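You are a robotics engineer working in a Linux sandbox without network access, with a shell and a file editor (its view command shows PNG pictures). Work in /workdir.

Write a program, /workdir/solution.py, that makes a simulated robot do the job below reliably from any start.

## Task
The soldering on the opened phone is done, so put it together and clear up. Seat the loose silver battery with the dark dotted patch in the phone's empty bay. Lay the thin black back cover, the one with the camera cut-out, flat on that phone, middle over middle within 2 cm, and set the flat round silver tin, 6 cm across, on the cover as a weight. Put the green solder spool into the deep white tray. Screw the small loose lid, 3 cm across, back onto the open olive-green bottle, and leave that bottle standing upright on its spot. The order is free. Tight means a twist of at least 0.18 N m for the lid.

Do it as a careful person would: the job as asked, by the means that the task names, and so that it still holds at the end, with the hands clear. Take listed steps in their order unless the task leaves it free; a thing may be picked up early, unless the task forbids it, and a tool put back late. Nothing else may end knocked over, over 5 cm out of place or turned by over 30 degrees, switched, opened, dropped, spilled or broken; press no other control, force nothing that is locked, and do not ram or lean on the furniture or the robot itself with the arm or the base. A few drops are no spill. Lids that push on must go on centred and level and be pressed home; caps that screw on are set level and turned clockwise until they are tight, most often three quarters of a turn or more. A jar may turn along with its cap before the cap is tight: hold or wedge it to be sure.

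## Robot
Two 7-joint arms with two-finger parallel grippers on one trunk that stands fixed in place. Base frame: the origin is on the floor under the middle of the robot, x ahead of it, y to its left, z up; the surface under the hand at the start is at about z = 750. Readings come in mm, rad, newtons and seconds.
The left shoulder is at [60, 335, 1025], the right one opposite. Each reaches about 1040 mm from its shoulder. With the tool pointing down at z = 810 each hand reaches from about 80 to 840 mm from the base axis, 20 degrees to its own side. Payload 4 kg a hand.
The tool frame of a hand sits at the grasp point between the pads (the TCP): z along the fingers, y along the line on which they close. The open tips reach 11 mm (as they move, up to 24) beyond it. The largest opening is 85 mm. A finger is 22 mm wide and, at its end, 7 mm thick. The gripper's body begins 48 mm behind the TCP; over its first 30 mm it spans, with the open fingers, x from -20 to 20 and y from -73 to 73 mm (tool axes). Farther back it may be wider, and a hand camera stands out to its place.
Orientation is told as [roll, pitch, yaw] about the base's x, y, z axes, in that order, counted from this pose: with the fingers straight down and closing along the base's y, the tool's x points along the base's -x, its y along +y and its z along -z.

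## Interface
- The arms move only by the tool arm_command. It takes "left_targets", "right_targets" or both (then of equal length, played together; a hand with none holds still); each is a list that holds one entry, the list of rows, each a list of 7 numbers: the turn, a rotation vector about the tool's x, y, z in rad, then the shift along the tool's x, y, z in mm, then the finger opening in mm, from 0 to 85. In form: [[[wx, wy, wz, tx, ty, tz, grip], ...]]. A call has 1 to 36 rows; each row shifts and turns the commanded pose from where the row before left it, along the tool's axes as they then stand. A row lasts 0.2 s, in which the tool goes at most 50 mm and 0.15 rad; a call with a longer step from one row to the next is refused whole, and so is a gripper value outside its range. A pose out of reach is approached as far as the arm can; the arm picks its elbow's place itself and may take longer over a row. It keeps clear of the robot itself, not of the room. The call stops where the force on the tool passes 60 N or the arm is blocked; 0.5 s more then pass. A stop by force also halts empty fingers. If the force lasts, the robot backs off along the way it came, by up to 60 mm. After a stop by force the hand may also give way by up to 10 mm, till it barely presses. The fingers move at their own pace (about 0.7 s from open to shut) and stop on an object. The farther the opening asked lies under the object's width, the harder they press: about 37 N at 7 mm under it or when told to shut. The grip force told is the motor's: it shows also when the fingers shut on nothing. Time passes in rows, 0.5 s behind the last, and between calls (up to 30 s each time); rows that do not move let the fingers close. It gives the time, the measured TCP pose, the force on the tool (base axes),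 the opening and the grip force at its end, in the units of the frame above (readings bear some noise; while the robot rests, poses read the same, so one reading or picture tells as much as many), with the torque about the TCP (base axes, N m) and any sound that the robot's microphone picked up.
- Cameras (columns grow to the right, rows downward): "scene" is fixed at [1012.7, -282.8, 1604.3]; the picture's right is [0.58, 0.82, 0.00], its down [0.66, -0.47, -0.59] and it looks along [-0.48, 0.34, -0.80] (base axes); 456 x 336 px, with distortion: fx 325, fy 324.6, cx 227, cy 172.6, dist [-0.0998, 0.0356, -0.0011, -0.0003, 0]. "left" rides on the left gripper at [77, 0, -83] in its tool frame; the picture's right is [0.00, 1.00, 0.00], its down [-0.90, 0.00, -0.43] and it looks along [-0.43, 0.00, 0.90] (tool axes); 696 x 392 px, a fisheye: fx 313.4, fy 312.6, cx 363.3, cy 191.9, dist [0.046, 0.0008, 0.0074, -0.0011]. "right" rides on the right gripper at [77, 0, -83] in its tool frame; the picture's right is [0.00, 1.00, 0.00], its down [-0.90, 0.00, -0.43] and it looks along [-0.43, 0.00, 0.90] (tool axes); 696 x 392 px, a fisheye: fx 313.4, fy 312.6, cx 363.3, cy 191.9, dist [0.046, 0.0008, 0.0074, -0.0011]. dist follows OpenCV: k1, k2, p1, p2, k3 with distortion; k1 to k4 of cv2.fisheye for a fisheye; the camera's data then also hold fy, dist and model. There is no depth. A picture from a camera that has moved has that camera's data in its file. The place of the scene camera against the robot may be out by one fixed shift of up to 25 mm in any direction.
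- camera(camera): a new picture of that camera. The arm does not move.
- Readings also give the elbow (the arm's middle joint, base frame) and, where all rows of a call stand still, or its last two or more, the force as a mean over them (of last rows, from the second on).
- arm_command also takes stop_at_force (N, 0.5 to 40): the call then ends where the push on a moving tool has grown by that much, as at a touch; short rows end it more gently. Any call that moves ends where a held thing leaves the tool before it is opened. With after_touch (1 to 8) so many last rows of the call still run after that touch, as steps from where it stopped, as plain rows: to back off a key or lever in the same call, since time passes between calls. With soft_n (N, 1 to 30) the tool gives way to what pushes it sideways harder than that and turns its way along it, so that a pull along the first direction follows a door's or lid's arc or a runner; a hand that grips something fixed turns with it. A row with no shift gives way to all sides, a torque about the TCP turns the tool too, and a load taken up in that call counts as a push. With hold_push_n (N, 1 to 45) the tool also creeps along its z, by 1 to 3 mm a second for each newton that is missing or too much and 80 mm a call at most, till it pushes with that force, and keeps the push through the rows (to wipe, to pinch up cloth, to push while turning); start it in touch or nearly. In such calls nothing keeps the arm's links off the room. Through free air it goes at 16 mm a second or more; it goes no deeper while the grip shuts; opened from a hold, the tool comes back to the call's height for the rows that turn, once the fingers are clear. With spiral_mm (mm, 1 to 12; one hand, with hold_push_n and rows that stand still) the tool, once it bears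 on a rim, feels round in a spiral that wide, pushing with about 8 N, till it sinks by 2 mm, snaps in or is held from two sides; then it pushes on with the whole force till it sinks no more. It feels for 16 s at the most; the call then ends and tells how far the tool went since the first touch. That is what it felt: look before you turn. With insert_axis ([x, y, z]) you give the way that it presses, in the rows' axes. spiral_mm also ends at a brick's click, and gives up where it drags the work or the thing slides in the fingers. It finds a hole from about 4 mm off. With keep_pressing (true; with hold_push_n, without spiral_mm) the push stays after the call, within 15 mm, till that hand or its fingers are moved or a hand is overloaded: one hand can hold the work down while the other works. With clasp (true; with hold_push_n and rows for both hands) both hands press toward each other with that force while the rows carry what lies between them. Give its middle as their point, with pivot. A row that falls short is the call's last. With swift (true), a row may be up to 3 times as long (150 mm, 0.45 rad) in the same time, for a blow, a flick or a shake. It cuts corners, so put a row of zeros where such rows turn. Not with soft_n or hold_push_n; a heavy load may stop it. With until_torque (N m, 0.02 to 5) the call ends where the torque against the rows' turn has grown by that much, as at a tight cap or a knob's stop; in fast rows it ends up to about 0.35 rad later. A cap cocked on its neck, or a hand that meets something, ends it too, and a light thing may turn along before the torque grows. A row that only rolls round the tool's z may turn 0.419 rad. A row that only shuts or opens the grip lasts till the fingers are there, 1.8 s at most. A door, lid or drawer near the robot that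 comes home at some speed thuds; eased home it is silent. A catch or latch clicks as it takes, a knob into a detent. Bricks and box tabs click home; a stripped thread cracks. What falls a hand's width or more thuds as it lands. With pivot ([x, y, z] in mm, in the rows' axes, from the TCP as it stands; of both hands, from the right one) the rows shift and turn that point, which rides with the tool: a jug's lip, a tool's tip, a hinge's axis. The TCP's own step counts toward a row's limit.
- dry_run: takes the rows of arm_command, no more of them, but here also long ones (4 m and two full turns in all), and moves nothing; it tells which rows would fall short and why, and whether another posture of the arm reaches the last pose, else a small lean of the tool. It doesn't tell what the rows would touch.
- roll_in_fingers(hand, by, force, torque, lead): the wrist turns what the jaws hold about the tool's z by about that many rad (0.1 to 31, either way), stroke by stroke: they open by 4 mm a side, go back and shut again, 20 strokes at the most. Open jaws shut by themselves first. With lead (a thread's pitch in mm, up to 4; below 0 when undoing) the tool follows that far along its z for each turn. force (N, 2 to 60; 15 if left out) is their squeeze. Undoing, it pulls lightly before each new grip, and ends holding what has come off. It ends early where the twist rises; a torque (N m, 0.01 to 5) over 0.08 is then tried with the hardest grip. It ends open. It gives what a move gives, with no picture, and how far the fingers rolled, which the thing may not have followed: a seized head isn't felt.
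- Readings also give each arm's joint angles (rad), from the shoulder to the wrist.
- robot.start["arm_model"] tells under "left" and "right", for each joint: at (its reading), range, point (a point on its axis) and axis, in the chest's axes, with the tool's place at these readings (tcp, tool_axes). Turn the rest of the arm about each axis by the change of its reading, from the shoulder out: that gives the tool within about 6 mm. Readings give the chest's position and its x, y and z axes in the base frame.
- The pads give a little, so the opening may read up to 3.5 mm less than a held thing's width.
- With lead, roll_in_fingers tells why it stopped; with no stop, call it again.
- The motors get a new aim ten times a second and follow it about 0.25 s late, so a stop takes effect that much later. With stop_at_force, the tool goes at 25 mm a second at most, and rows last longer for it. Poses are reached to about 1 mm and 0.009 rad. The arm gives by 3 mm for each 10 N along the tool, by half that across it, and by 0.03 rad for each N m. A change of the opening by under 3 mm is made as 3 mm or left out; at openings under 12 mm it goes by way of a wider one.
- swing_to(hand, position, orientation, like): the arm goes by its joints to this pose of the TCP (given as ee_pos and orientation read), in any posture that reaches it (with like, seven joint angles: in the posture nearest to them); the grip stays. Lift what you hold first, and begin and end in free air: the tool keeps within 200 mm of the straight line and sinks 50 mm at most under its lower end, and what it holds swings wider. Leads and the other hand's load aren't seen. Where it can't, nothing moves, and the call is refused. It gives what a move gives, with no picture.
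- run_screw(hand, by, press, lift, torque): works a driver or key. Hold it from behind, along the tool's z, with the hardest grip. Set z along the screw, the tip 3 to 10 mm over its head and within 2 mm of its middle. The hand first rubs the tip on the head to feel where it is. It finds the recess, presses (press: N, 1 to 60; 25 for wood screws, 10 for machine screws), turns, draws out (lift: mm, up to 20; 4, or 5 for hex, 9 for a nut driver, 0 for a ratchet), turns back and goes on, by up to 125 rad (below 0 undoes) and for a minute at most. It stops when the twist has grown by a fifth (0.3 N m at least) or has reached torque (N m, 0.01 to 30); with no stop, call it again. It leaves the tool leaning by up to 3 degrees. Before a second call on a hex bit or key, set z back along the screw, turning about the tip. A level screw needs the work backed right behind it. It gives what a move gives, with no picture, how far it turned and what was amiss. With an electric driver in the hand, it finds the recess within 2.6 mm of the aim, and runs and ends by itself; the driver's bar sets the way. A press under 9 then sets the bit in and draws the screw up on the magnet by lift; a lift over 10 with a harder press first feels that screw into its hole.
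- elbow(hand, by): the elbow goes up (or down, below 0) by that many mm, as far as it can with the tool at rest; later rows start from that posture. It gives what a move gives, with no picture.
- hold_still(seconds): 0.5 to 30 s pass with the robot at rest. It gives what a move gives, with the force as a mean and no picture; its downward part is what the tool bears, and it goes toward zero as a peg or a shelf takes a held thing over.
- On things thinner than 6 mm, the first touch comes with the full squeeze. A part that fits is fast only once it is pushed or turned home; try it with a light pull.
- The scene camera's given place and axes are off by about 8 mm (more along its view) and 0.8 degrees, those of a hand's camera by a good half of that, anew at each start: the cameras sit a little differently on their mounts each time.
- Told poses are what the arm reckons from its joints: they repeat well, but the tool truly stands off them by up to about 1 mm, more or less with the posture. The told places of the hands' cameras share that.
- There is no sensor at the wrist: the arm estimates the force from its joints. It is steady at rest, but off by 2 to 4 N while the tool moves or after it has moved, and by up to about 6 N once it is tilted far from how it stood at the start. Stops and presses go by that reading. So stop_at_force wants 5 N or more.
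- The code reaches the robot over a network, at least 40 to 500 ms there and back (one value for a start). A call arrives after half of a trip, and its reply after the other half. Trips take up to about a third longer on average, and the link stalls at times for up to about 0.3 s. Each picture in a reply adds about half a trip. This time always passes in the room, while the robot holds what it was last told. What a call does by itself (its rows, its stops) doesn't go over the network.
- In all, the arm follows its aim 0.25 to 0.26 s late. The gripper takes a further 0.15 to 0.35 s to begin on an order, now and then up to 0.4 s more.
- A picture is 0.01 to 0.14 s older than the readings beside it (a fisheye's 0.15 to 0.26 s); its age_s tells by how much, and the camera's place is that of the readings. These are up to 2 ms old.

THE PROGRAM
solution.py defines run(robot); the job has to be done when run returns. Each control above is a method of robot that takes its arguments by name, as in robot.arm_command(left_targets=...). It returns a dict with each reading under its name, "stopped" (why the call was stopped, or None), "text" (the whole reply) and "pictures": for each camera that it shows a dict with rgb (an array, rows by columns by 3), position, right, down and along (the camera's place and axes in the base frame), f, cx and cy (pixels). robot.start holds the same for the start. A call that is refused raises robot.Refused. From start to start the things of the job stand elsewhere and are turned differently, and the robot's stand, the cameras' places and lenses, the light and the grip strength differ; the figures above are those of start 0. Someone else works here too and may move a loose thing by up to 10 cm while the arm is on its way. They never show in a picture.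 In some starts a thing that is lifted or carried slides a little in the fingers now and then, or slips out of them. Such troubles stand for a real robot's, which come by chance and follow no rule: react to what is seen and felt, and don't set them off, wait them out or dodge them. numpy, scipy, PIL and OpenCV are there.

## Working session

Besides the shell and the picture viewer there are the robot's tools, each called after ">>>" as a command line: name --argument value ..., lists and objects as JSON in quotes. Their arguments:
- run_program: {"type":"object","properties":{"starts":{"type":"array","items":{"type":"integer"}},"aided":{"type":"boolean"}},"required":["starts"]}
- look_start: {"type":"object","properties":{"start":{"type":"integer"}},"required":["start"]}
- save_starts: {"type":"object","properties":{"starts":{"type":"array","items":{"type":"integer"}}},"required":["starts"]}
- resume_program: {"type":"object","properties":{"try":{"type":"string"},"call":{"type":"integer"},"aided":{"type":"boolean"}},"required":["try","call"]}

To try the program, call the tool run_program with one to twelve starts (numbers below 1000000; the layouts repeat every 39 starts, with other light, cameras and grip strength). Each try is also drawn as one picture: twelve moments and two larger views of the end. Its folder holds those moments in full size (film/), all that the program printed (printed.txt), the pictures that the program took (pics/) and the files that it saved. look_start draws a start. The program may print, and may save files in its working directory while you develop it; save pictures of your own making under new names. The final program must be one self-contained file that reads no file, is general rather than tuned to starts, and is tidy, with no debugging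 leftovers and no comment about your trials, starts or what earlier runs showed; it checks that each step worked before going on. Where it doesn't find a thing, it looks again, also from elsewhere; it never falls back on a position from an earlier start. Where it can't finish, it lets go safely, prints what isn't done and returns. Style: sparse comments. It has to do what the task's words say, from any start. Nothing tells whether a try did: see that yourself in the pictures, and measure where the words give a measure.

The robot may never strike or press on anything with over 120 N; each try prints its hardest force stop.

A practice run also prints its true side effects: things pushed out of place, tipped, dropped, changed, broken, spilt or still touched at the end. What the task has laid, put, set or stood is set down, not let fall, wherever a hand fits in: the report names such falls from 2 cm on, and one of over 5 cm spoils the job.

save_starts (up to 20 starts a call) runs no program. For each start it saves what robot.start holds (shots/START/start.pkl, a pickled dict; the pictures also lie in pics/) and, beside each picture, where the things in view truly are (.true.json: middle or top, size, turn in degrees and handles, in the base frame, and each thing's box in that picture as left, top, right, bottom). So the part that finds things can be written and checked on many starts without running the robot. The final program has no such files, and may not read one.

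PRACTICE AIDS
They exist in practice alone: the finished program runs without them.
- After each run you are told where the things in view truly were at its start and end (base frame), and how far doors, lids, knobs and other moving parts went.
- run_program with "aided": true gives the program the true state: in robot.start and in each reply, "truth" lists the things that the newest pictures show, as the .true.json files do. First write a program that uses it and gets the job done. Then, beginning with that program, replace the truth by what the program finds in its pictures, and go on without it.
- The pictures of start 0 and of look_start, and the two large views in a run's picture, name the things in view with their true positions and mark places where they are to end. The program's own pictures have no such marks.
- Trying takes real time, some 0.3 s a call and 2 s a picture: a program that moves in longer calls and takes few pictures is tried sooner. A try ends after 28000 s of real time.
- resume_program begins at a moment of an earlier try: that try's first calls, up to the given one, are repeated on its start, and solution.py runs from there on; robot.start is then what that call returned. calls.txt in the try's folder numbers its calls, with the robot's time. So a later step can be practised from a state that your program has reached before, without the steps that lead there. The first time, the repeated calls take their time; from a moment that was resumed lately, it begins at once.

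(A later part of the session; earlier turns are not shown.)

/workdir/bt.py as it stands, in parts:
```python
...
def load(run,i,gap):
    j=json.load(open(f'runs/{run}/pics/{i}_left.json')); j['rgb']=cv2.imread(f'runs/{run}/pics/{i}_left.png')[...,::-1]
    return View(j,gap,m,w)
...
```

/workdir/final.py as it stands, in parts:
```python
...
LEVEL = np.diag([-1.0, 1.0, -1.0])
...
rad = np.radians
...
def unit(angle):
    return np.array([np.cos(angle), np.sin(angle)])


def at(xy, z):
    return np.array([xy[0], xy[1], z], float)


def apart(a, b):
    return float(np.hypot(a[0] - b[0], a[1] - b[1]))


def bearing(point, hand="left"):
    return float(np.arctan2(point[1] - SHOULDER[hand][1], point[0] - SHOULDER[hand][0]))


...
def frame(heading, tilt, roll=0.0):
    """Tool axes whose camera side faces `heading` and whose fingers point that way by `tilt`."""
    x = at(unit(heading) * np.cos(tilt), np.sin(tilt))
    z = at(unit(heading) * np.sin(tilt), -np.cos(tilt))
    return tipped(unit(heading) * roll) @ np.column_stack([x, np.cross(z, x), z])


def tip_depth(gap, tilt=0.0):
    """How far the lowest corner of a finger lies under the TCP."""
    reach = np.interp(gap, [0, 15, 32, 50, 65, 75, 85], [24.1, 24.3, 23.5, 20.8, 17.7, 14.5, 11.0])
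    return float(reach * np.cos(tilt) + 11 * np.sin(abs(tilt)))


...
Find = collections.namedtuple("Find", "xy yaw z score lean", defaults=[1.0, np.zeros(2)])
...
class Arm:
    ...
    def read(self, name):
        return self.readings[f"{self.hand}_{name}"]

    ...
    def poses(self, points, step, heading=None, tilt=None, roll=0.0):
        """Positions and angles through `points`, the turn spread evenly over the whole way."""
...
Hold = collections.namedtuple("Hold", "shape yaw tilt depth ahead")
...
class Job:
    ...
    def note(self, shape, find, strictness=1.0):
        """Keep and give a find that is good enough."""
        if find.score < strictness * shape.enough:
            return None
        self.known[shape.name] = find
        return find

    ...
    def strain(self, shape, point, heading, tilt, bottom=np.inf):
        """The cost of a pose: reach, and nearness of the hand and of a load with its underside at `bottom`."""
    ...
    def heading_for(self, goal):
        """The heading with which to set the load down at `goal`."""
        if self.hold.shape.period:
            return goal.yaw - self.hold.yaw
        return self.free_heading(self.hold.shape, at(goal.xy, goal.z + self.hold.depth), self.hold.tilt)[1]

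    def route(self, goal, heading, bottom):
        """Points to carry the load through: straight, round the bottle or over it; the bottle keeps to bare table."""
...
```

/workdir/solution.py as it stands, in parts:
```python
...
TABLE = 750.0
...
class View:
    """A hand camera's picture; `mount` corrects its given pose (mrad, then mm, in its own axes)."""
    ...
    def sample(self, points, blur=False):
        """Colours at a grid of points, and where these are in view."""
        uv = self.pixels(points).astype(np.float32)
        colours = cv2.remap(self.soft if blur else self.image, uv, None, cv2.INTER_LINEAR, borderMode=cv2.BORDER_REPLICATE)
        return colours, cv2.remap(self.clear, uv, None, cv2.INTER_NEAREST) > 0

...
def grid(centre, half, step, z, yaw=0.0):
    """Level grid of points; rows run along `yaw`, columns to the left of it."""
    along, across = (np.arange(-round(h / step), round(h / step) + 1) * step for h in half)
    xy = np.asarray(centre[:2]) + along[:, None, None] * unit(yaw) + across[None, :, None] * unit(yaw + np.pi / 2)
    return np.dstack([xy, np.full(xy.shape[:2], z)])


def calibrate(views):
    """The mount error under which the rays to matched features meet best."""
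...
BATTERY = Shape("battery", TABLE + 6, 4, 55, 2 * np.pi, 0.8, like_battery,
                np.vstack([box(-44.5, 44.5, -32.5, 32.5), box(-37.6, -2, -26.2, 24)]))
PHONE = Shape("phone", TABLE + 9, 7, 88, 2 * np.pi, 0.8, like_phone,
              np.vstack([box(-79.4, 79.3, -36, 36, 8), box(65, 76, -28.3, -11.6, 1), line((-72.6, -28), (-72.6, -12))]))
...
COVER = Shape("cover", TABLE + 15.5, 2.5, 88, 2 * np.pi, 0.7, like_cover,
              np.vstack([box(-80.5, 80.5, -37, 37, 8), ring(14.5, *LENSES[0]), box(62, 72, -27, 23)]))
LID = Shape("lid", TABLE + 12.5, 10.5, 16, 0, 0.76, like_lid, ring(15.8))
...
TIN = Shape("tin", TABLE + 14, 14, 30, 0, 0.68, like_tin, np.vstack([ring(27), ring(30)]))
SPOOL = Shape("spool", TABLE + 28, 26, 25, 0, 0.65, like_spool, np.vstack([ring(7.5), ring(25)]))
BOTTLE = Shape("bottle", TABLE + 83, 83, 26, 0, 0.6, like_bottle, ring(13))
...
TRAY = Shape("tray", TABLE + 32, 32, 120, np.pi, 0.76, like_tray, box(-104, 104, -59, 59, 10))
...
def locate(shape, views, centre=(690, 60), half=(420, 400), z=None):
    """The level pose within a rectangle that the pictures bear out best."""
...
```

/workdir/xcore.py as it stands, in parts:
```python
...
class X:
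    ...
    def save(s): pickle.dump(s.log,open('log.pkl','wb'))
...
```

View /workdir/v/a.png

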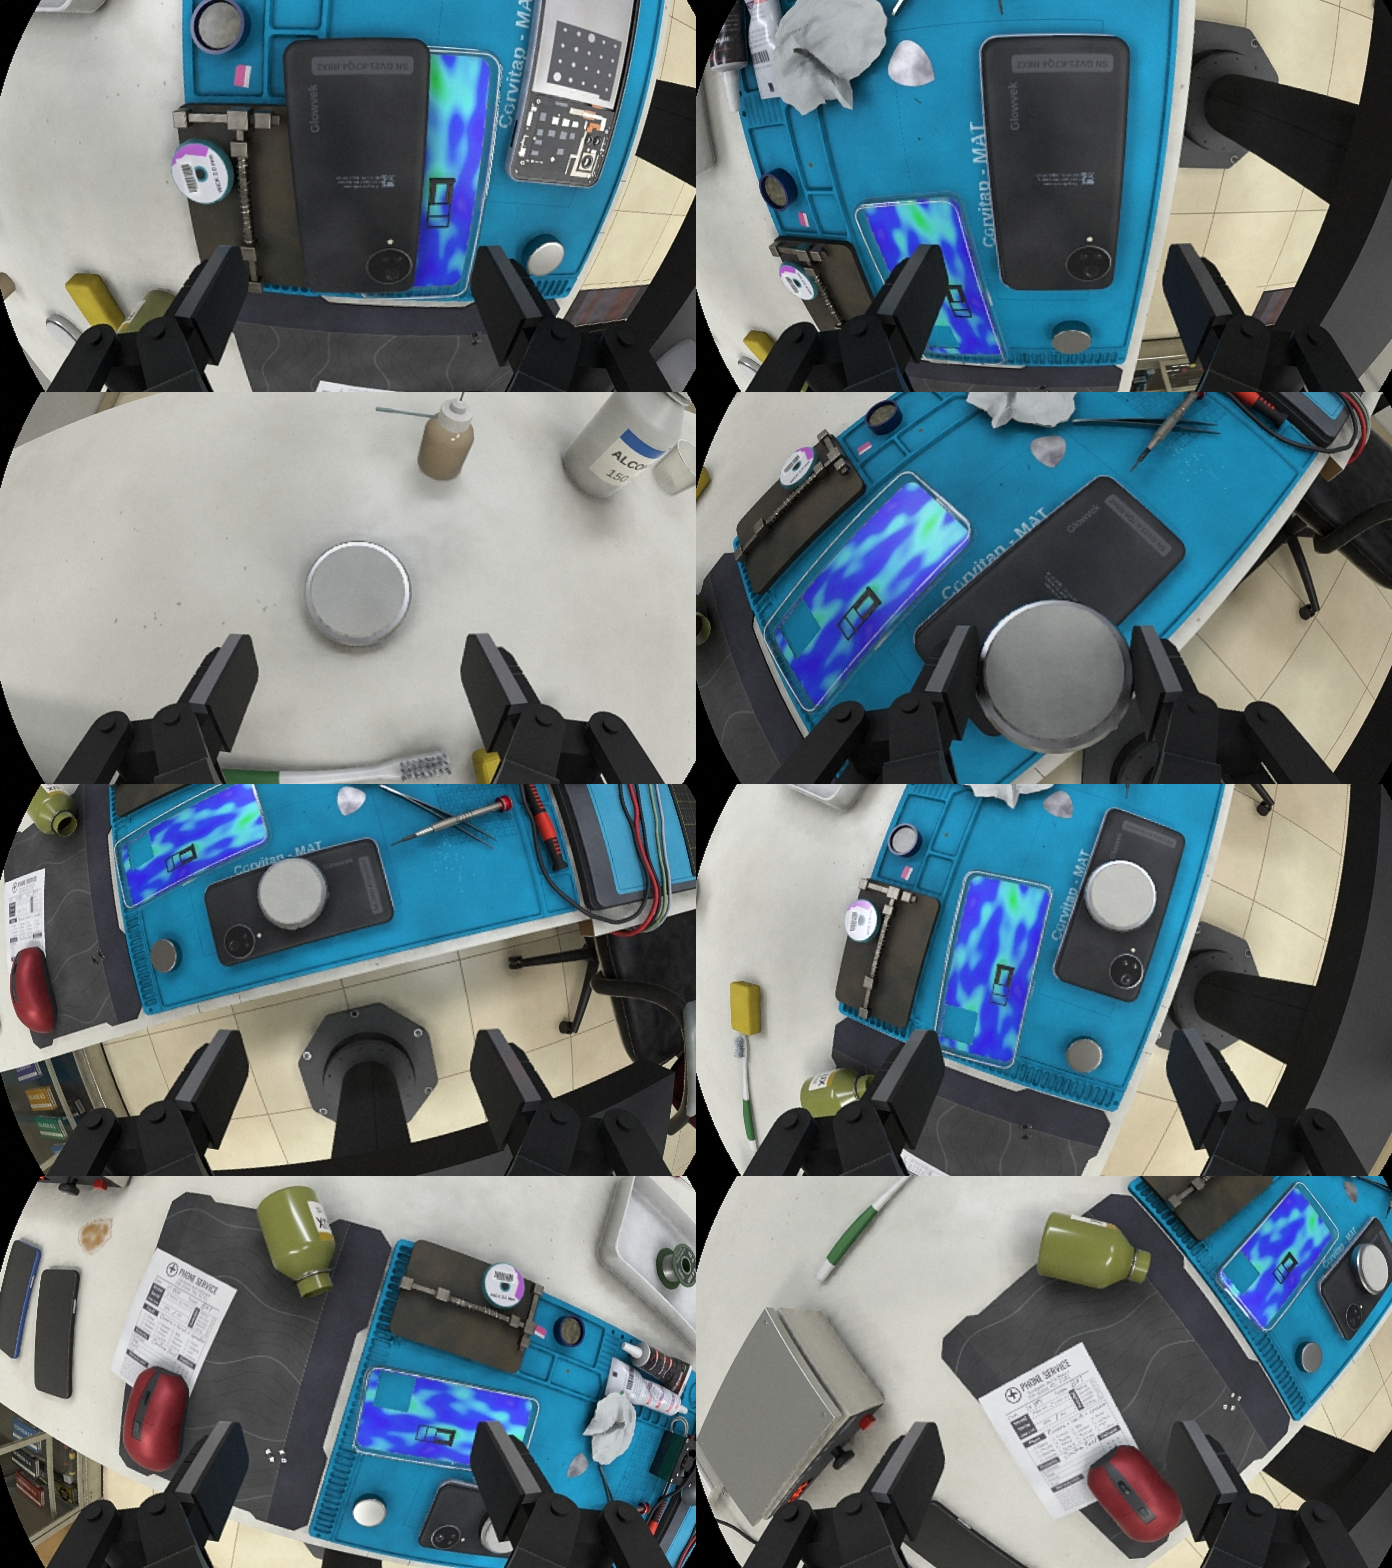

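```bash
cd /workdir && cat ds.py | head -40; cat runs/062_start181/pics/007_left.json; sed -n 1,465p solution.py
```

```text
import pickle,glob,os,sys,time
import numpy as np,cv2
from lib import sheet
_src=''.join(open('/workdir/src/'+f).read() for f in ('a_head.py','b_view.py','c_find.py') if os.path.exists('/workdir/src/'+f))
exec(compile(_src,'parts','exec'))
def shots(f):
    out=[];rd={};T={}
    for n,k,r in pickle.load(open(f,'rb')):
        rd={**rd,**{a:b for a,b in r.items() if a.startswith(('left_','right_'))}}
        for t in r.get('truth',[]):
            if t['name']=='lid' and t['centre'][0]>900: continue
            if t['name']=='white tray' and 'top' not in t: t={**t,'top':t['centre']}
            T={**T,t['name']:t}
        if n=='camera' and k['camera']=='left': out.append((r['pictures']['left'],rd,T))
    return [(p,r,{**T,**t}) for p,r,t in out]
RUNS=[f for f in sorted(glob.glob('/workdir/runs/01[56]*/log.pkl')) if '015_start9' not in f and 'start17' not in f]
def mount_of(f,S):
    c=f[:-7]+'mount2.npy'
    if not os.path.exists(c): np.save(c,calibrate([View(p,r['left_finger_gap']) for p,r,T in S]))
    return np.load(c)
def ctr(t): return np.array(t.get('top',t.get('centre')),float)
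def u8(a): return np.clip(a,0,255).astype(np.uint8)

def views(f):
    S=shots(f); m=mount_of(f,S); w=np.median(np.concatenate([p['rgb'][20:120,250:450].reshape(-1,3) for p,r,T in S[3:5]]),0)
    return [(View(p,r['left_finger_gap'],m,w),T) for p,r,T in S]
{"position": [492.8, 205.4, 1039.3], "right": [-0.6431, 0.7658, -0.0012], "down": [0.7532, 0.6329, 0.1792], "along": [0.138, 0.1144, -0.9838], "f": 313.4, "cx": 363.3, "cy": 191.9, "fy": 312.6, "dist": [0.046, 0.0008, 0.0074, -0.0011], "model": "fisheye", "age_s": 0.203}import collections
import contextlib
import copy
import itertools

import cv2
import numpy as np
from scipy.ndimage import gaussian_filter1d, map_coordinates
from scipy.optimize import least_squares, minimize
from scipy.spatial.transform import Rotation

TABLE = 750.0
SHOULDER = {"left": np.array([60.0, 335.0, 1025.0]), "right": np.array([60.0, -335.0, 1025.0])}
WRIST = 309.5
CAMERA = np.array([77.0, 0.0, -83.0])
LEVEL = np.diag([-1.0, 1.0, -1.0])
UP = np.array([0.0, 0.0, 1.0])
STILL = [0.0] * 6
rad = np.radians


class Trouble(Exception):
    """A step did not go as planned."""


class Missing(Trouble):
    """A thing was not found anywhere."""


def wrap(angle):
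    return (angle + np.pi) % (2 * np.pi) - np.pi


def unit(angle):
    return np.array([np.cos(angle), np.sin(angle)])


def at(xy, z):
    return np.array([xy[0], xy[1], z], float)


def apart(a, b):
    return float(np.hypot(a[0] - b[0], a[1] - b[1]))


def bearing(point, hand="left"):
    return float(np.arctan2(point[1] - SHOULDER[hand][1], point[0] - SHOULDER[hand][0]))


def tipped(lean):
    """The turn by a rotation vector that lies level."""
    return Rotation.from_rotvec(at(lean, 0)).as_matrix()


def frame(heading, tilt, roll=0.0):
    """Tool axes whose camera side faces `heading` and whose fingers point that way by `tilt`."""
    x = at(unit(heading) * np.cos(tilt), np.sin(tilt))
    z = at(unit(heading) * np.sin(tilt), -np.cos(tilt))
    return tipped(unit(heading) * roll) @ np.column_stack([x, np.cross(z, x), z])


def tip_depth(gap, tilt=0.0):
    """How far the lowest corner of a finger lies under the TCP."""
    reach = np.interp(gap, [0, 15, 32, 50, 65, 75, 85], [24.1, 24.3, 23.5, 20.8, 17.7, 14.5, 11.0])
    return float(reach * np.cos(tilt) + 11 * np.sin(abs(tilt)))


class View:
    """A hand camera's picture; `mount` corrects its given pose (mrad, then mm, in its own axes)."""

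    def __init__(self, picture, gap, mount=(0.0,) * 6, white=(1.0, 1.0, 1.0)):
        self.picture, self.gap = picture, gap
        self.focal = np.array([picture["f"], picture["fy"]])
        self.middle = np.array([picture["cx"], picture["cy"]])
        given = np.array([picture["right"], picture["down"], picture["along"]], float).T
        turn, shift = Rotation.from_rotvec(np.array(mount[:3]) / 1000).as_matrix(), np.array(mount[3:])
        self.axes = given @ turn
        self.position = np.array(picture["position"], float) + given @ shift
        self.image = np.asarray(picture["rgb"], np.float32) / np.float32(white)
        self.soft = cv2.GaussianBlur(self.image, (0, 0), 0.7)
        self.clear = self.free_pixels(turn, shift)

    def bend(self, angle):
        k, square = self.picture["dist"], angle * angle
        return 1 + square * (k[0] + square * (k[1] + square * (k[2] + square * k[3])))

    def lens(self, local):
        off = np.hypot(local[..., 0], local[..., 1]) + 1e-9
        angle = np.minimum(np.arctan2(off, local[..., 2]), 1.4)
        return local[..., :2] * (angle * self.bend(angle) / off)[..., None] * self.focal + self.middle

    def pixels(self, points):
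        return self.lens((np.asarray(points, float) - self.position) @ self.axes)

    def rays(self, pixels):
        """Unit directions in the camera's own axes."""
        flat = (pixels - self.middle) / self.focal
        angle = bent = np.linalg.norm(flat, axis=-1) + 1e-9
        for _ in range(8):
            angle = bent / self.bend(angle)
        return np.concatenate([flat * (np.sin(angle) / bent)[..., None], np.cos(angle)[..., None]], -1)

    def free_pixels(self, turn, shift):
        """Pixels that show neither the fingers nor the dark edge of the lens."""
        clear = np.zeros(self.image.shape[:2], np.uint8)
        cv2.circle(clear, tuple(int(v) for v in self.middle), 335, 1, -1)
        clear[:3], clear[-3:] = 0, 0
        half, tip = self.gap / 2, tip_depth(self.gap)
        pad = [(half - 1.5, tip + 2), (half + 10, tip + 2), (half - 1.5, tip - 42), (half + 22, tip - 42)]
        link = [(half + 2, tip - 42), (half + 26, tip - 42), (10, -54), (72, -54)]
        to_camera = np.array([[0, 1, 0], [-0.903, 0, -0.43], [-0.43, 0, 0.903]])
        for side, (outline, depth) in itertools.product((-1, 1), ((pad, 14), (link, 21))):
            corners = np.array([(x, side * y, z) for y, z in outline for x in (-depth, depth)])
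            local = ((corners - CAMERA) @ to_camera.T - shift) @ turn
            cv2.fillConvexPoly(clear, cv2.convexHull(self.lens(local).astype(np.int32)), 0)
        return clear

    def levelled(self, thing):
        """This view in a world that is turned so that the leaning thing lies level."""
        view, back, centre = copy.copy(self), tipped(thing.lean).T, at(thing.xy, thing.z)
        view.position, view.axes = centre + back @ (self.position - centre), back @ self.axes
        return view

    def hide(self, points):
        """Leave out the pixels that a held thing with these corners covers."""
        cv2.fillConvexPoly(self.clear, cv2.convexHull(self.pixels(points).astype(np.int32)), 0)

    def sample(self, points, blur=False):
        """Colours at a grid of points, and where these are in view."""
        uv = self.pixels(points).astype(np.float32)
        colours = cv2.remap(self.soft if blur else self.image, uv, None, cv2.INTER_LINEAR, borderMode=cv2.BORDER_REPLICATE)
        return colours, cv2.remap(self.clear, uv, None, cv2.INTER_NEAREST) > 0

    def shows(self, centre, radius):
        """The share of a level square that is in view."""
        return self.sample(grid(centre, (radius, radius), radius / 4, centre[2]))[1].mean()


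def grid(centre, half, step, z, yaw=0.0):
    """Level grid of points; rows run along `yaw`, columns to the left of it."""
    along, across = (np.arange(-round(h / step), round(h / step) + 1) * step for h in half)
    xy = np.asarray(centre[:2]) + along[:, None, None] * unit(yaw) + across[None, :, None] * unit(yaw + np.pi / 2)
    return np.dstack([xy, np.full(xy.shape[:2], z)])


def calibrate(views):
    """The mount error under which the rays to matched features meet best."""
    sift, features = cv2.SIFT_create(1500, contrastThreshold=0.02), []
    points = grid((600, 60), (330, 400), 1.0, TABLE + 6)
    for view in views:
        colours, seen = view.sample(points)
        grey = colours.mean(axis=2)
        grey = np.clip(grey * 200 / np.percentile(grey[seen], 90), 0, 255).astype(np.uint8)
        near = seen & (np.linalg.norm(points - view.position, axis=2) < 460)
        keys, marks = sift.detectAndCompute(grey, cv2.erode(near.astype(np.uint8), np.ones((15, 15))))
        if len(keys) > 10:
            places = points[0, 0] + np.array([(k.pt[1] - 0.25, k.pt[0] - 0.25, 0) for k in keys])
            features.append((view, places, marks, view.rays(view.pixels(places))))
    pairs = []
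    for a, b in itertools.combinations(features, 2):
        good = [(m.queryIdx, m.trainIdx) for m, n in cv2.BFMatcher().knnMatch(a[2], b[2], k=2)
                if m.distance < 0.75 * n.distance and apart(a[1][m.queryIdx], b[1][m.trainIdx]) < 35]
        if len(good) >= 8:
            first, second = np.array(good).T
            pairs.append((a[0], a[3][first], b[0], b[3][second]))

    def misses(mount):
        turn, out = Rotation.from_rotvec(mount[:3] / 1000).as_matrix(), [mount / [8, 8, 8, 4, 4, 4]]
        for a, rays_a, b, rays_b in pairs:
            rays_a, rays_b = rays_a @ (a.axes @ turn).T, rays_b @ (b.axes @ turn).T
            base = b.position - a.position + (b.axes - a.axes) @ mount[3:]
            scale = np.sqrt((np.cross(base, rays_a) ** 2).sum(1) + (np.cross(base, rays_b) ** 2).sum(1))
            out.append(np.cross(rays_a, rays_b) @ base / scale * a.focal[0] / 0.4)
        return np.concatenate(out)

    mount = least_squares(misses, np.zeros(6), loss="soft_l1").x
    return least_squares(misses, mount, loss="cauchy").x


def line(start, end):
    """Edge elements: u, v and the direction of the normal."""
    count = max(2, round(apart(start, end) / 2.5))
    normal = np.arctan2(end[1] - start[1], end[0] - start[0]) + np.pi / 2
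    return np.column_stack([np.linspace(start, end, count), np.full(count, normal)])


def box(back, front, right, left, corner=2.0):
    return np.vstack([line((back + corner, v), (front - corner, v)) for v in (right, left)]
                     + [line((u, right + corner), (u, left - corner)) for u in (back, front)])


def ring(radius, u=0.0, v=0.0, count=40):
    angles = np.linspace(0, 2 * np.pi, count, endpoint=False)
    return np.column_stack([u + radius * np.cos(angles), v + radius * np.sin(angles), angles])


def patch(back, front, right, left):
    return np.array(list(itertools.product(np.linspace(back, front, 9), np.linspace(right, left, 9))))


def band(inner, outer):
    return np.vstack([ring(radius, count=20)[:, :2] for radius in np.linspace(inner, outer, 4)])


def light(colours):
    return np.median(colours.mean(axis=1))


def tint(colours):
    return np.median(np.ptp(colours, axis=1) / (colours.max(axis=1) + 0.05))


def mottle(colours):
    return np.subtract(*np.percentile(colours.mean(axis=1), [90, 10])) / (light(colours) + 0.1)


def ramp(value, bad, good):
    return float(np.clip((value - bad) / (good - bad), 0, 1))


def like_battery(look):
    body, dots = look(patch(6, 38, -25, 25)), look(patch(-34, -6, -22, 21))
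    return [ramp(light(body), 0.25, 0.42), ramp(tint(body), 0.3, 0.18), ramp(light(dots) / light(body), 0.97, 0.8)]


def like_phone(look):
    bay, board = look(patch(8, 55, -25, 25)), look(patch(-72, -32, -30, 30))
    plate, beside = look(patch(67, 74, -26, -14)), look(patch(66, 76, 14, 30))
    return [ramp(tint(bay), 0.35, 0.2), ramp(tint(board), 0.45, 0.3), ramp(mottle(board), 0.12, 0.3),
            ramp(light(plate) / light(beside), 0.95, 1.15)]


def like_cover(look):
    body = look(patch(-25, 55, -30, 30))
    label = look(patch(64, 70, -22, 20))
    return [ramp(light(body), 0.62, 0.45), ramp(tint(body), 0.35, 0.22), ramp(light(label) / light(body), 0.95, 1.12)]


def like_lid(look):
    top, rim, around = look(band(2, 10)), look(band(11.5, 13.5)), look(band(20, 24))
    change = np.median(np.linalg.norm(around - np.median(top, axis=0), axis=1))
    return [ramp(tint(top), 0.3, 0.18), ramp(tint(rim), 0.3, 0.2), ramp(mottle(top), 1.1, 0.75),
            ramp(light(rim) / light(top), 0.6, 0.78), ramp(light(top), 0.2, 0.3), ramp(change, 0.05, 0.15)]


def like_lid_on_edge(look):
    side = look(patch(-12, 12, -3.5, 3.5))
    return [ramp(tint(side), 0.3, 0.18), ramp(light(side), 0.12, 0.22)]


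def like_tin(look):
    top = look(band(3, 22))
    return [ramp(light(top), 0.35, 0.55), ramp(tint(top), 0.2, 0.12), ramp(mottle(top), 0.35, 0.2)]


def like_spool(look):
    hub, top, rim = look(band(1, 5)), look(band(12, 21)), look(band(23, 25))
    green = np.percentile((rim[:, 1] - np.maximum(rim[:, 0], rim[:, 2])) / (rim[:, 1] + 0.1), 75)
    return [ramp(light(hub) / light(top), 0.85, 0.6), ramp(green, 0.0, 0.05), ramp(tint(top), 0.55, 0.4)]


def olive(colours):
    red, green, blue = colours.T
    return np.mean((green > 1.3 * blue) & (green > 0.95 * red) & (green < 1.4 * red))


def like_bottle(look):
    return [ramp(olive(look(band(19, 24), 30)), 0.1, 0.3), ramp(light(look(band(1, 8))), 0.4, 0.26)]


def like_capped(look):
    top = look(band(2, 12))
    return [ramp(olive(look(band(19, 24), 30)), 0.05, 0.2), ramp(light(top), 0.15, 0.25), ramp(olive(top), 0.4, 0.2)]


def like_fallen(look):
    return [ramp(olive(look(patch(-20, 35, -18, 18))), 0.2, 0.45), ramp(olive(look(patch(-20, 20, 32, 40))), 0.7, 0.4)]


def like_tray(look):
    floor = look(patch(-80, 80, -38, 38))
    bare = np.mean(floor.mean(axis=1) > 0.7 * light(floor))
    return [ramp(light(floor), 0.45, 0.62), ramp(tint(floor), 0.22, 0.13), ramp(bare, 0.55, 0.7)]


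Shape = collections.namedtuple("Shape", "name top height radius period enough looks edges")
Find = collections.namedtuple("Find", "xy yaw z score lean", defaults=[1.0, np.zeros(2)])
BATTERY = Shape("battery", TABLE + 6, 4, 55, 2 * np.pi, 0.8, like_battery,
                np.vstack([box(-44.5, 44.5, -32.5, 32.5), box(-37.6, -2, -26.2, 24)]))
PHONE = Shape("phone", TABLE + 9, 7, 88, 2 * np.pi, 0.8, like_phone,
              np.vstack([box(-79.4, 79.3, -36, 36, 8), box(65, 76, -28.3, -11.6, 1), line((-72.6, -28), (-72.6, -12))]))
LENSES = np.array([[-55.0, -19.0]])
COVER = Shape("cover", TABLE + 15.5, 2.5, 88, 2 * np.pi, 0.7, like_cover,
              np.vstack([box(-80.5, 80.5, -37, 37, 8), ring(14.5, *LENSES[0]), box(62, 72, -27, 23)]))
LID = Shape("lid", TABLE + 12.5, 10.5, 16, 0, 0.76, like_lid, ring(15.8))
ON_EDGE = Shape("lid on edge", TABLE + 19, 19, 17, np.pi, 0.5, like_lid_on_edge,
                np.vstack([box(-16.5, 16.5, -5.8, 5.8, 1)] + [line((u, -2.5), (u, 2.5)) for u in range(-9, 10, 3)]))
TIN = Shape("tin", TABLE + 14, 14, 30, 0, 0.68, like_tin, np.vstack([ring(27), ring(30)]))
SPOOL = Shape("spool", TABLE + 28, 26, 25, 0, 0.65, like_spool, np.vstack([ring(7.5), ring(25)]))
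BOTTLE = Shape("bottle", TABLE + 83, 83, 26, 0, 0.6, like_bottle, ring(13))
CAPPED = Shape("bottle", TABLE + 86.5, 86.5, 26, 0, 0.6, like_capped, ring(15.8))
FALLEN = Shape("fallen bottle", TABLE + 26, 26, 50, 2 * np.pi, 0.6, like_fallen,
               np.vstack([line((u, side * v), (next_u, side * next_v)) for side in (-1, 1) for u, v, next_u, next_v
                          in ((-35, 2, -35, 22), (-33, 27, 18, 27), (22, 25, 33, 16), (38, 13.5, 47, 13.5))]))
TRAY = Shape("tray", TABLE + 32, 32, 120, np.pi, 0.76, like_tray, box(-104, 104, -59, 59, 10))


def spread(local, xy, yaw):
    return np.asarray(xy[:2]) + local[:, :1] * unit(yaw) + local[:, 1:2] * unit(yaw + np.pi / 2)


def raised(xy, z):
    return np.concatenate([xy, np.full(xy.shape[:-1] + (1,), z)], -1)


def merit(view, points):
    """Pixels a square millimetre: the weight of a view at these points."""
    away = view.position - points
    return view.focal[0] ** 2 * np.maximum(away[..., 2], 0) / np.linalg.norm(away, axis=-1) ** 3


def edge_field(views, points, step):
    """Edge strength and doubled edge direction on a grid, merged over the views."""
    total, weights = np.zeros(points.shape[:2] + (2,), np.float32), np.full(points.shape[:2], 1e-3, np.float32)
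    for view in views:
        colours, seen = view.sample(points, blur=True)
        tone = cv2.GaussianBlur(np.sqrt(colours + 0.02), (0, 0), 0.6)
        du, dv = (cv2.Sobel(tone, -1, *order, scale=1 / (8 * step)) for order in ((0, 1), (1, 0)))
        uu, vv, uv = (du * du).sum(2), (dv * dv).sum(2), (du * dv).sum(2)
        weight = cv2.erode(seen.astype(np.uint8), np.ones((3, 3))) * merit(view, points) ** 2
        total += np.dstack([uu - vv, 2 * uv]) * (weight / (uu + vv + 0.01 ** 2))[..., None]
        weights += weight
    return total / weights[..., None], weights


def untidiness(views, radius):
    """A function of places on the far table: from 0 to 1, how much shows within `radius` of them."""
    points = grid((720, 100), (310, 310), 2, TABLE + 1)
    field, weights = edge_field(views, points, 2)
    busy = np.where(weights > 0.01, np.linalg.norm(field, axis=2) ** 2, 1).astype(np.float32)
    disc = cv2.getStructuringElement(cv2.MORPH_ELLIPSE, (radius, radius)).astype(np.float32)
    busy = cv2.filter2D(busy, -1, disc / disc.sum())
    return lambda places: map_coordinates(busy, (places - points[0, 0])[:, :2].T / 2, order=1, cval=1.0)


def changed_places(before, after):
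    """Where two surveys from the same poses differ, the plainest change first."""
    points = grid((680, 200), (400, 560), 3, TABLE + 10)
    total, weights = 0.0, 1e-3
    for old, new in zip(before, after):
        (then, seen_then), (now, seen_now) = old.sample(points, blur=True), new.sample(points, blur=True)
        weight = (seen_then & seen_now) * merit(new, points) ** 2
        total, weights = total + weight * abs(np.sqrt(now) - np.sqrt(then)).max(axis=2), weights + weight
    change = cv2.GaussianBlur(total / weights, (0, 0), 3)
    peaks = (change >= cv2.dilate(change, np.ones((25, 25)))) & (change > 0.05)
    return points[peaks][np.argsort(-change[peaks]), :2]


def candidates(shape, views, centre, half, z, count):
    """Poses at which the shape's edges lie best on those in the pictures."""
    step = 1.5 if shape.radius < 40 else 2.0
    reach = int(np.linalg.norm(shape.edges[:, :2], axis=1).max() / step) + 2
    points = grid(centre, np.add(half, reach * step), step, z)
    field = cv2.GaussianBlur(edge_field(views, points, step)[0], (0, 0), 0.7)
    best = turns = 0
    for yaw in np.arange(0, shape.period or 0.01, 2.2 * step / shape.radius):
        rows, columns = (np.round(spread(shape.edges, (0, 0), yaw) / step).astype(int) + reach).T
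        mask = np.zeros((2 * reach + 1, 2 * reach + 1, 2), np.float32)
        np.add.at(mask, (rows, columns), unit(2 * (shape.edges[:, 2] + yaw)).T)
        match = cv2.matchTemplate(field, mask, cv2.TM_CCORR)
        best, turns = np.maximum(match, best), np.where(match > best, yaw, turns)
    peaks = np.argwhere(best >= cv2.dilate(best, np.ones((9, 9))))
    peaks = sorted(map(tuple, peaks), key=lambda peak: -best[peak])[:count]
    return [(points[row + reach, column + reach, :2], float(turns[row, column])) for row, column in peaks]


def fit(shape, views, xy, yaw, z, window=4.0):
    """Shift the shape a little onto the strongest edges next to it; a round one may swell, another turn."""
    offsets = np.arange(-window - 3, window + 3.01, 0.25)
    turn, swell = 1 / shape.radius if shape.period else 0, 0.0
    for span in (window, 1.0):
        places, normals = spread(shape.edges, xy, yaw), unit(shape.edges[:, 2] + yaw).T
        points = raised(places[:, None] + (offsets[:, None] + swell) * normals[:, None], z)
        votes = np.zeros(points.shape[:2])
        for view in views:
            colours, seen = view.sample(points, blur=True)
            tone = gaussian_filter1d(np.sqrt(colours + 0.02), 2, axis=1, order=1)
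            slope = np.linalg.norm(tone, axis=2) * 4
            weight = seen.all(axis=1) * merit(view, points[:, 0]) ** 2
            votes += weight[:, None] * (slope / (slope.max(axis=1, keepdims=True) + 0.01)) ** 2
        lever = places - xy
        third = turn * (lever[:, 0] * normals[:, 1] - lever[:, 1] * normals[:, 0]) if turn else np.full(len(lever), 0.3)
        effect, steps = np.column_stack([normals, third]), np.linspace(-span, span, 11)
        moves = np.array(sorted(itertools.product(steps, repeat=3), key=np.linalg.norm))
        index = np.clip((moves @ effect.T - offsets[0]) / 0.25, 0, len(offsets) - 1.001)
        low, each = index.astype(int), np.arange(len(places))
        move = moves[(votes[each, low] * (low + 1 - index) + votes[each, low + 1] * (index - low)).sum(1).argmax()]
        xy, yaw, swell = xy + move[:2], yaw + move[2] * turn, 0.0 if turn else 0.3 * move[2]
    return xy, wrap(yaw)


def rating(shape, views, xy, yaw, z):
    """From 0 to 1: how well edges and colours bear the shape out at this pose."""
    half = np.abs(shape.edges[:, :2]).max(axis=0) + 5
    field, weights = edge_field(views, grid(xy, half, 1.0, z, yaw), 1.0)
    support = []
    for offset in (-1, 0, 1):
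        cells = tuple(np.round(shape.edges[:, :2] + offset * unit(shape.edges[:, 2]).T + np.round(half)).astype(int).T)
        support.append((field[cells] * unit(2 * shape.edges[:, 2]).T).sum(1))
    shown = weights[cells] > 0.01
    if shown.mean() < 0.3:
        return 0.0
    verdicts = []
    for view in views:
        def look(local, drop=0.0):
            colours, seen = view.sample(raised(spread(local, xy, yaw), z - drop)[None])
            return colours[seen] if seen.mean() > 0.3 else np.full((1, 3), np.nan)
        marks = [mark for mark in shape.looks(look) if np.isfinite(mark)]
        if marks:
            verdicts.append((min(marks), merit(view, at(xy, z)) ** 2 + 1e-6))
    looks = np.average([v for v, _ in verdicts], weights=[w for _, w in verdicts]) if verdicts else 0.0
    return float(np.max(support, axis=0)[shown].mean() * ramp(shown.mean(), 0.0, 0.6) * looks)


def best_views(views, point, radius):
    return sorted(views, key=lambda view: -merit(view, point) * view.shows(point, radius))[:3]


def locate(shape, views, centre=(690, 60), half=(420, 400), z=None):
    """The level pose within a rectangle that the pictures bear out best."""
    z, finds = z or shape.top, []
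    for xy, yaw in candidates(shape, views, centre, half, z, 12):
        useful = best_views(views, at(xy, z), shape.radius)
        xy, yaw = fit(shape, useful, xy, yaw, z)
        finds.append(Find(xy, yaw, z, rating(shape, useful, xy, yaw, z)))
    return max(finds, key=lambda find: find.score)


def settle(shape, views, find):
    """Fit height and lean as well, for a thing that may have come to lie on others."""
    views, normals = best_views(views, at(find.xy, find.z), shape.radius), unit(shape.edges[:, 2]).T
    turn = 1 / shape.radius if shape.period else 0

    def moved(step):
        return Find(find.xy + step[:2], find.yaw + step[2] * turn, find.z + step[3], 0, step[4:] * turn)

    def dullness(step, widths):
        pose = moved(step)
        total = max(TABLE + shape.height - 2 - pose.z, 0.0)
        rings = [spread(shape.edges[:, :2] + width * normals, pose.xy, pose.yaw) for width in np.r_[widths, -widths]]
        for view in views:
            colours, seen = view.levelled(pose).sample(raised(np.array(rings), pose.z), blur=True)
            change = np.linalg.norm(np.subtract(*np.split(np.sqrt(colours + 0.02), 2)), axis=2)
            total -= np.mean(np.where(seen.all(axis=0), np.tanh(change / 0.2), 0.3))
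        return total

    step = np.zeros(6)
    for widths, size in (((1, 2, 3), 5), ((0.6, 1.2, 2), 3), ((0.5, 1), 1.5)):
        start = step + size * np.vstack([np.zeros(6), np.eye(6)])
        step = minimize(dullness, step, (np.array(widths),), "Nelder-Mead",
                        options={"initial_simplex": start, "xatol": 0.1, "fatol": 1e-3}).x
    step[4:] *= np.linalg.norm(step[4:]) * turn > 0.04
    pose = moved(step)
    return pose._replace(score=rating(shape, [view.levelled(pose) for view in views], *pose[:3]))
```

```bash
cd /workdir && cat > sv.py <<'E'
import json,glob,sys,os,pickle
from PIL import Image
from ds import *
def pic(f):
    d=json.load(open(f[:-4]+'.json')); d['rgb']=np.array(Image.open(f).convert('RGB')); return d
def survey(run):
    fs=sorted(f for f in glob.glob(f'runs/{run}/pics/*_left.png') if not os.path.basename(f).startswith('000'))[:8]
    P=[pic(f) for f in fs]
    c=f'runs/{run}/sv.pkl'
    if os.path.exists(c): m,w=pickle.load(open(c,'rb'))
    else:
        V=[View(p,85) for p in P]
        t=[v.sample(grid((860,120),(90,200),5,TABLE)) for v in V]
        w=np.median(np.concatenate([c_[s] for c_,s in t]),axis=0); m=calibrate(V); pickle.dump((m,w),open(c,'wb'))
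    return [View(p,85,m,w) for p in P]
if __name__=='__main__':
    for run in sys.argv[1:]:
        V=survey(run)
        print(run,*['%s %.2f %s'%(s.name[:4],f.score,np.round(f.xy).astype(int)) for s in (BOTTLE,TRAY,SPOOL,PHONE,BATTERY,COVER,TIN,LID) for f in [locate(s,V)]],flush=True)
E
grep -n "SURVEY =" -A6 solution.py; grep -n "^GRASPS" -B3 -A12 solution.py; nproc; for s in 173 174 175 176 177 178 179 180 181 182; do echo 062_start$s; done | xargs -P4 -n1 python sv.py
```

```text
596:SURVEY = [((510, 220), -140, 15, 290), ((450, -10), -45, 3, 280), ((760, -120), -35, 32, 330),
597-          ((850, 80), -15, 42, 330), ((790, 280), 0, 30, 330), ((560, 560), 15, 20, 310), ((540, 140), 65, 22, 290)]
598-HIGH = TABLE + 145
599-BAY = 18.7
600-# Half the turn of a stroke on the lid; within it the left hand stays clear of the right one's camera.
601-SWEEP = rad(46)
602-
589-Grasp = collections.namedtuple("Grasp", "width wide shut spare limit tilt lift pace", defaults=[30])
590-Hold = collections.namedtuple("Hold", "shape yaw tilt depth ahead")
591-Miss = collections.namedtuple("Miss", "thing heading doubt")
592:GRASPS = {"battery": Grasp(65, 72, 56, -0.4, 6, 0, 46), "cover": Grasp(74, 84, 70, 0.2, 6, 0, 44),
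593-          "lid": Grasp(31.5, 48, 0, 2, 10, 0, 48), "tin": Grasp(60, 78, 45, 1.5, 7, 20, 52),
594-          "spool": Grasp(50, 68, 35, 3, 13, 20, 64), "bottle": Grasp(51.5, 85, 42, 27, 27, 50, 38, 14)}
595-# The point looked at, heading, tilt and distance.
596-SURVEY = [((510, 220), -140, 15, 290), ((450, -10), -45, 3, 280), ((760, -120), -35, 32, 330),
597-          ((850, 80), -15, 42, 330), ((790, 280), 0, 30, 330), ((560, 560), 15, 20, 310), ((540, 140), 65, 22, 290)]
598-HIGH = TABLE + 145
599-BAY = 18.7
600-# Half the turn of a stroke on the lid; within it the left hand stays clear of the right one's camera.
601-SWEEP = rad(46)
602-
603-
604-def viewpoint(xy, heading, tilt, distance):
2
062_start173 bott 0.96 [744  70] tray 0.90 [ 783 -179] spoo 0.62 [487 224] phon 0.95 [423 -37] batt 0.97 [599 229] cove 0.90 [549  53] tin 0.83 [830   7] lid 0.98 [409  99]
062_start176 bott 0.98 [768 109] tray 0.87 [ 726 -182] spoo 0.97 [390 240] phon 0.94 [424 -36] batt 0.97 [600 231] cove 0.90 [550  55] tin 0.91 [738 240] lid 0.97 [411 101]
062_start175 bott 0.96 [709 115] tray 0.89 [ 770 -142] spoo 0.98 [392 238] phon 0.92 [422 -37] batt 0.96 [599 230] cove 0.89 [548  53] tin 0.87 [809  69] lid 0.97 [409 101]
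062_start174 bott 0.98 [ 856 -111] tray 0.87 [ 725 -185] spoo 0.98 [519 216] phon 0.95 [423 -39] batt 0.97 [601 228] cove 0.91 [550  51] tin 0.83 [926 252] lid 0.97 [410  98]
062_start177 bott 0.95 [960 108] tray 0.85 [ 774 -182] spoo 0.98 [582 248] phon 0.94 [474 -35] batt 0.99 [660 227] cove 0.88 [599  55] tin 0.79 [892 -58] lid 0.98 [460 100]
062_start178 bott 0.96 [660  69] tray 0.90 [ 760 -115] spoo 0.99 [445 200] phon 0.91 [377 -39] batt 0.85 [575 204] cove 0.90 [501  53] tin 0.85 [879 187] lid 0.98 [361  99]
062_start180 bott 0.96 [808 101] tray 0.85 [ 815 -198] spoo 0.98 [551 225] phon 0.93 [474 -34] batt 0.93 [662 215] cove 0.87 [600  56] tin 0.79 [869  -5] lid 0.97 [460 102]
062_start179 bott 0.94 [854 139] tray 0.93 [738 -85] spoo 0.98 [336 279] phon 0.88 [376  16] batt 0.93 [565 252] cove 0.89 [500 107] tin 0.90 [846 360] lid 0.98 [360 152]
062_start181 bott 0.97 [761 193] tray 0.92 [ 806 -164] spoo 0.99 [536 207] phon 0.96 [473 -37] batt 0.98 [649 229] cove 0.91 [598  53] tin 0.83 [958 290] lid 0.98 [459  99]
062_start182 bott 0.95 [744  26] tray 0.82 [ 724 -133] spoo 0.96 [392 268] phon 0.93 [423  13] batt 0.97 [599 280] cove 0.88 [549 104] tin 0.90 [707 339] lid 0.97 [409 150]
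```

```bash
cd /workdir && sed -i 's/\[:8\]/[:7]/' sv.py && rm -f runs/062_*/sv.pkl && sed -n 468,592p solution.py && python - <<'E'
import json
for n in ['116','124','138','141','145','148','151','159','162']:
    d=json.load(open(f'runs/062_start181/pics/{n}_left.json')); print(n,d['position'],d['right'],d['along'])
E
```

```text
    """One arm, moved by TCP position and the angles heading, tilt and roll."""

    def __init__(self, robot, hand, readings):
        self.robot, self.hand, self.readings = robot, hand, readings
        self.grip = min(85.0, self.gap)
        self.aim, self.axes = self.measured()

    def read(self, name):
        return self.readings[f"{self.hand}_{name}"]

    def measured(self):
        return self.pos, Rotation.from_euler("xyz", self.read("orientation")).as_matrix() @ LEVEL

    @property
    def pos(self):
        return np.array(self.read("ee_pos"), float)

    @property
    def gap(self):
        return float(self.read("finger_gap"))

    @property
    def tilt(self):
        return float(np.arctan2(self.axes[2, 0], -self.axes[2, 2]))

    @property
    def heading(self):
        """Counted on the branch that the last joint is on, so that no turn crosses its stop."""
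        spin = self.read("joint angles")[6] * (1 if self.hand == "right" else -1)
        rough = bearing(self.pos, self.hand) + spin
        return rough + wrap(np.arctan2(self.axes[0, 1], -self.axes[1, 1]) - rough)

    @property
    def twisted(self):
        """Whether the elbow has swung far out or the wrist has flipped."""
        joints = self.read("joint angles")
        return abs(joints[2]) > 1.6 or abs(joints[4]) > 1.8

    def spans(self, width):
        """Whether the fingers stand as on a thing of that width."""
        return -2.5 < self.gap - width < 3.5

    def call(self, control, **arguments):
        """Rows count from the commanded pose, which gives way to the measured one after a stop or a miss."""
        self.readings.update(getattr(self.robot, control)(**arguments))
        pos, axes = self.measured()
        if self.readings["stopped"] or np.linalg.norm(pos - self.aim) > 4 or np.abs(axes - self.axes).max() > 0.025:
            self.aim, self.axes = pos, axes
        return self.readings["stopped"]

    def send(self, rows, **options):
        for first in range(0, len(rows), 36):
            part = [[float(v) for v in row] + [float(self.grip)] for row in rows[first:first + 36]]
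            for row in part:
                self.aim = self.aim + self.axes @ row[3:6]
                self.axes = self.axes @ Rotation.from_rotvec(row[:3]).as_matrix()
            stopped = self.call("arm_command", **{f"{self.hand}_targets": [part]}, **options)
            if stopped:
                return stopped
        return None

    def poses(self, points, step, heading=None, tilt=None, roll=0.0):
        """Positions and angles through `points`, the turn spread evenly over the whole way."""
        way = np.array([self.aim, *points], float)
        start, ahead = np.array([self.heading, self.tilt, -np.arcsin(self.axes[2, 1])]), bearing(way[-1], self.hand)
        heading = start[0] if heading is None else ahead + wrap(heading - ahead)
        turn = [heading, start[1] if tilt is None else tilt, roll] - start
        legs = np.linalg.norm(np.diff(way, axis=0), axis=1) + 1e-6
        marks = np.r_[0, np.cumsum(legs)] / legs.sum()
        for leg, begin, end in zip(legs, marks, marks[1:]):
            count = int(np.ceil(max(leg / step, np.linalg.norm(turn) * (end - begin) / 0.125)))
            for share in np.linspace(begin, end, count + 1)[1:]:
                yield np.array([np.interp(share, marks, column) for column in way.T]), start + turn * share

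    def rows(self, points, step, *goal):
        rows, here, axes = [], self.aim, self.axes
        for there, angles in self.poses(points, step, *goal):
            turned = frame(*angles)
            rows.append([*Rotation.from_matrix(axes.T @ turned).as_rotvec(), *(axes.T @ (there - here))])
            here, axes = there, turned
        return rows

    def go(self, *points, angles=(), grip=None, step=45.0, pause=False, **options):
        if grip is not None:
            self.grip = grip
        stopped = self.send(self.rows(points, step, *angles) + [STILL] * (2 if pause else 0), **options)
        if stopped or np.linalg.norm(self.pos - points[-1]) > 25:
            raise Trouble(f"the {self.hand} arm did not get there ({stopped or 'out of reach'})")

    def swing(self, point, heading, tilt, roll=0.0, like=None):
        """Go there by the joints, ending with the elbow straight above the arm."""
        side, ahead = 1 if self.hand == "right" else -1, bearing(point, self.hand)
        spin = wrap(heading - ahead)
        like = like or [side * ahead, 0.5, 0.0, 1.7, 0.0, 1.04 - tilt * np.cos(spin), side * spin]
        turn = Rotation.from_matrix(frame(heading, tilt, roll) @ LEVEL).as_euler("xyz")
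        stopped = self.call("swing_to", hand=self.hand, position=[float(v) for v in point],
                            orientation=[float(v) for v in turn], like=[float(v) for v in like])
        if stopped:
            raise Trouble(f"the {self.hand} arm did not get there ({stopped})")

    def set_grip(self, grip):
        self.grip = grip
        self.send([STILL])

    def touch(self, xy, level, angles=()):
        """Sink gently to a touch that is expected with the TCP at `level`; gives the height of the touch."""
        first = None
        for _ in range(3):
            rows = self.rows([at(xy, min(level + 5, self.pos[2]))], 4.0, *angles)
            rows += [[0, 0, 0, *(self.axes.T @ UP * -1.5)]] * 13
            if not self.send(rows, stop_at_force=6):
                level = self.pos[2] - 6
                continue
            if self.pos[2] < level + 3 or (first and abs(self.pos[2] - first) < 2):
                return self.pos[2]
            first = self.pos[2]
            self.go(self.pos + 4 * UP, angles=angles)
        raise Trouble("no firm touch was felt")


# Finger openings; the tips' best and greatest height over the ground; least tilt; the load's lift and step a row.
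Grasp = collections.namedtuple("Grasp", "width wide shut spare limit tilt lift pace", defaults=[30])
Hold = collections.namedtuple("Hold", "shape yaw tilt depth ahead")
Miss = collections.namedtuple("Miss", "thing heading doubt")
GRASPS = {"battery": Grasp(65, 72, 56, -0.4, 6, 0, 46), "cover": Grasp(74, 84, 70, 0.2, 6, 0, 44),
116 [920.7, 290.0, 935.9] [-0.0528, -0.9986, -0.0021] [0.2433, -0.0108, -0.9699]
124 [441.7, -12.4, 938.1] [-0.6689, -0.7434, 0.0009] [0.1862, -0.1687, -0.9679]
138 [425.2, -84.2, 1030.2] [-0.2331, -0.9724, 0.0014] [-0.1038, 0.0234, -0.9943]
141 [513.6, 15.1, 1029.9] [-0.9444, -0.3288, 0.0034] [-0.0351, 0.0905, -0.9953]
145 [613.9, 154.5, 1029.0] [0.2974, -0.9547, -0.0007] [-0.0974, -0.0295, -0.9948]
148 [640.6, 285.0, 1029.1] [-0.6423, -0.7664, 0.0014] [-0.0814, 0.0664, -0.9945]
151 [695.2, 206.3, 954.7] [-0.1997, -0.9799, 0.0042] [0.3979, -0.085, -0.9135]
159 [745.0, 127.7, 1029.9] [0.2982, -0.9545, -0.0045] [-0.0956, -0.0251, -0.9951]
162 [771.1, 258.8, 1030.5] [-0.642, -0.7668, 0.0002] [-0.0758, 0.0632, -0.9951]
```

```bash
cd /workdir && cat > rt.py <<'E'
import sys
src=open('final.py').read(); exec(compile(src,'final','exec'))
import sv
class R: 
    Refused=RuntimeError
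def fake(pos,heading,tilt,gap):
    r=R(); e=Rotation.from_matrix(frame(heading,tilt)@LEVEL).as_euler('xyz')
    r.start={'left_ee_pos':pos,'left_orientation':e,'left_finger_gap':gap,'left_joint angles':[0,0,0,0,0,0,-(heading-bearing(pos))],'right_ee_pos':[730,-190,1240],'right_orientation':[0,0,0],'right_finger_gap':30,'right_joint angles':[0]*7}
    return Job(r)
if __name__=='__main__':
    V=sv.survey('062_start181')
    tilt=rad(40); depth=1.5+tip_depth(60,tilt)-14; level=TABLE+52+14+depth; print('depth',depth,level)
    j=fake(at((960,291),level),rad(-3),tilt,60); j.overview=V
    for s in (BOTTLE,TRAY): j.note(s,locate(s,V)); print(j.known[s.name])
    j.hold=Hold(TIN,0,tilt,depth,0)
    goal=Find(np.array([472.,-37]),0,777); h=j.heading_for(goal); print(np.degrees(h))
    way=j.route(at(goal.xy-45*unit(h),level),h,TABLE+52); print(np.round(way))
    P=list(j.left.poses(way,30,h,tilt)); print(len(P))
    for p,a in P: print(np.round(p),np.round(np.degrees(a)),'%.0f'%j.strain(TIN,p,a[0],a[1],TABLE+52+p[2]-level),'%.0f'%apart(p,j.known['bottle'].xy))
E
python rt.py
```

```text
depth 8.921229607647454 824.9212296076474
Find(xy=array([761.4, 193.5]), yaw=np.float64(0.0), z=833.0, score=0.9723757383865236, lean=array([0., 0.]))
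Find(xy=array([ 805.8, -164.2]), yaw=np.float64(1.3966666666666665), z=782.0, score=0.9165407275421578, lean=array([0., 0.]))
-42.07927847899962
[[761. 304. 825.]
 [439.  -7. 825.]]
22
[932. 293. 825.] [-5. 40.  0.] 0 197
[903. 295. 825.] [-6. 40.  0.] 0 174
[875. 296. 825.] [-8. 40.  0.] 0 153
[847. 298. 825.] [-10.  40.   0.] 0 135
[818. 300. 825.] [-12.  40.   0.] 0 121
[790. 302. 825.] [-13.  40.   0.] 0 112
[761. 304. 825.] [-15.  40.   0.] 0 110
[740. 283. 825.] [-17.  40.   0.] 0 92
[718. 262. 825.] [-19.  40.   0.] 0 81
[697. 241. 825.] [-20.  40.   0.] 0 80
[675. 221. 825.] [-22.  40.   0.] 0 90
[654. 200. 825.] [-24.  40.   0.] 0 108
[632. 179. 825.] [-26.  40.   0.] 0 130
[611. 159. 825.] [-28.  40.   0.] 0 155
[589. 138. 825.] [-29.  40.   0.] 0 181
[568. 117. 825.] [-31.  40.   0.] 0 208
[546.  97. 825.] [-33.  40.   0.] 0 236
[525.  76. 825.] [-35.  40.   0.] 0 264
[503.  55. 825.] [-37.  40.   0.] 0 293
[482.  35. 825.] [-38.  40.   0.] 0 322
[460.  14. 825.] [-40.  40.   0.] 0 351
[439.  -7. 825.] [-42.  40.   0.] 0 380
```

```bash
cd /workdir && python - <<'E'
from PIL import Image
ns=['00_0s','03_88s','04_108s','05_140s','06_164s','07_213s']
a=[Image.open(f'runs/062_start181/film/{n}.png').convert('RGB').crop((340,130,540,290)).resize((500,400),Image.LANCZOS) for n in ns]
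s=Image.new('RGB',(1500,800))
for i,im in enumerate(a): s.paste(im,((i%3)*500,(i//3)*400))
s.save('v/b.png')
E
```

```text
(no output)
```

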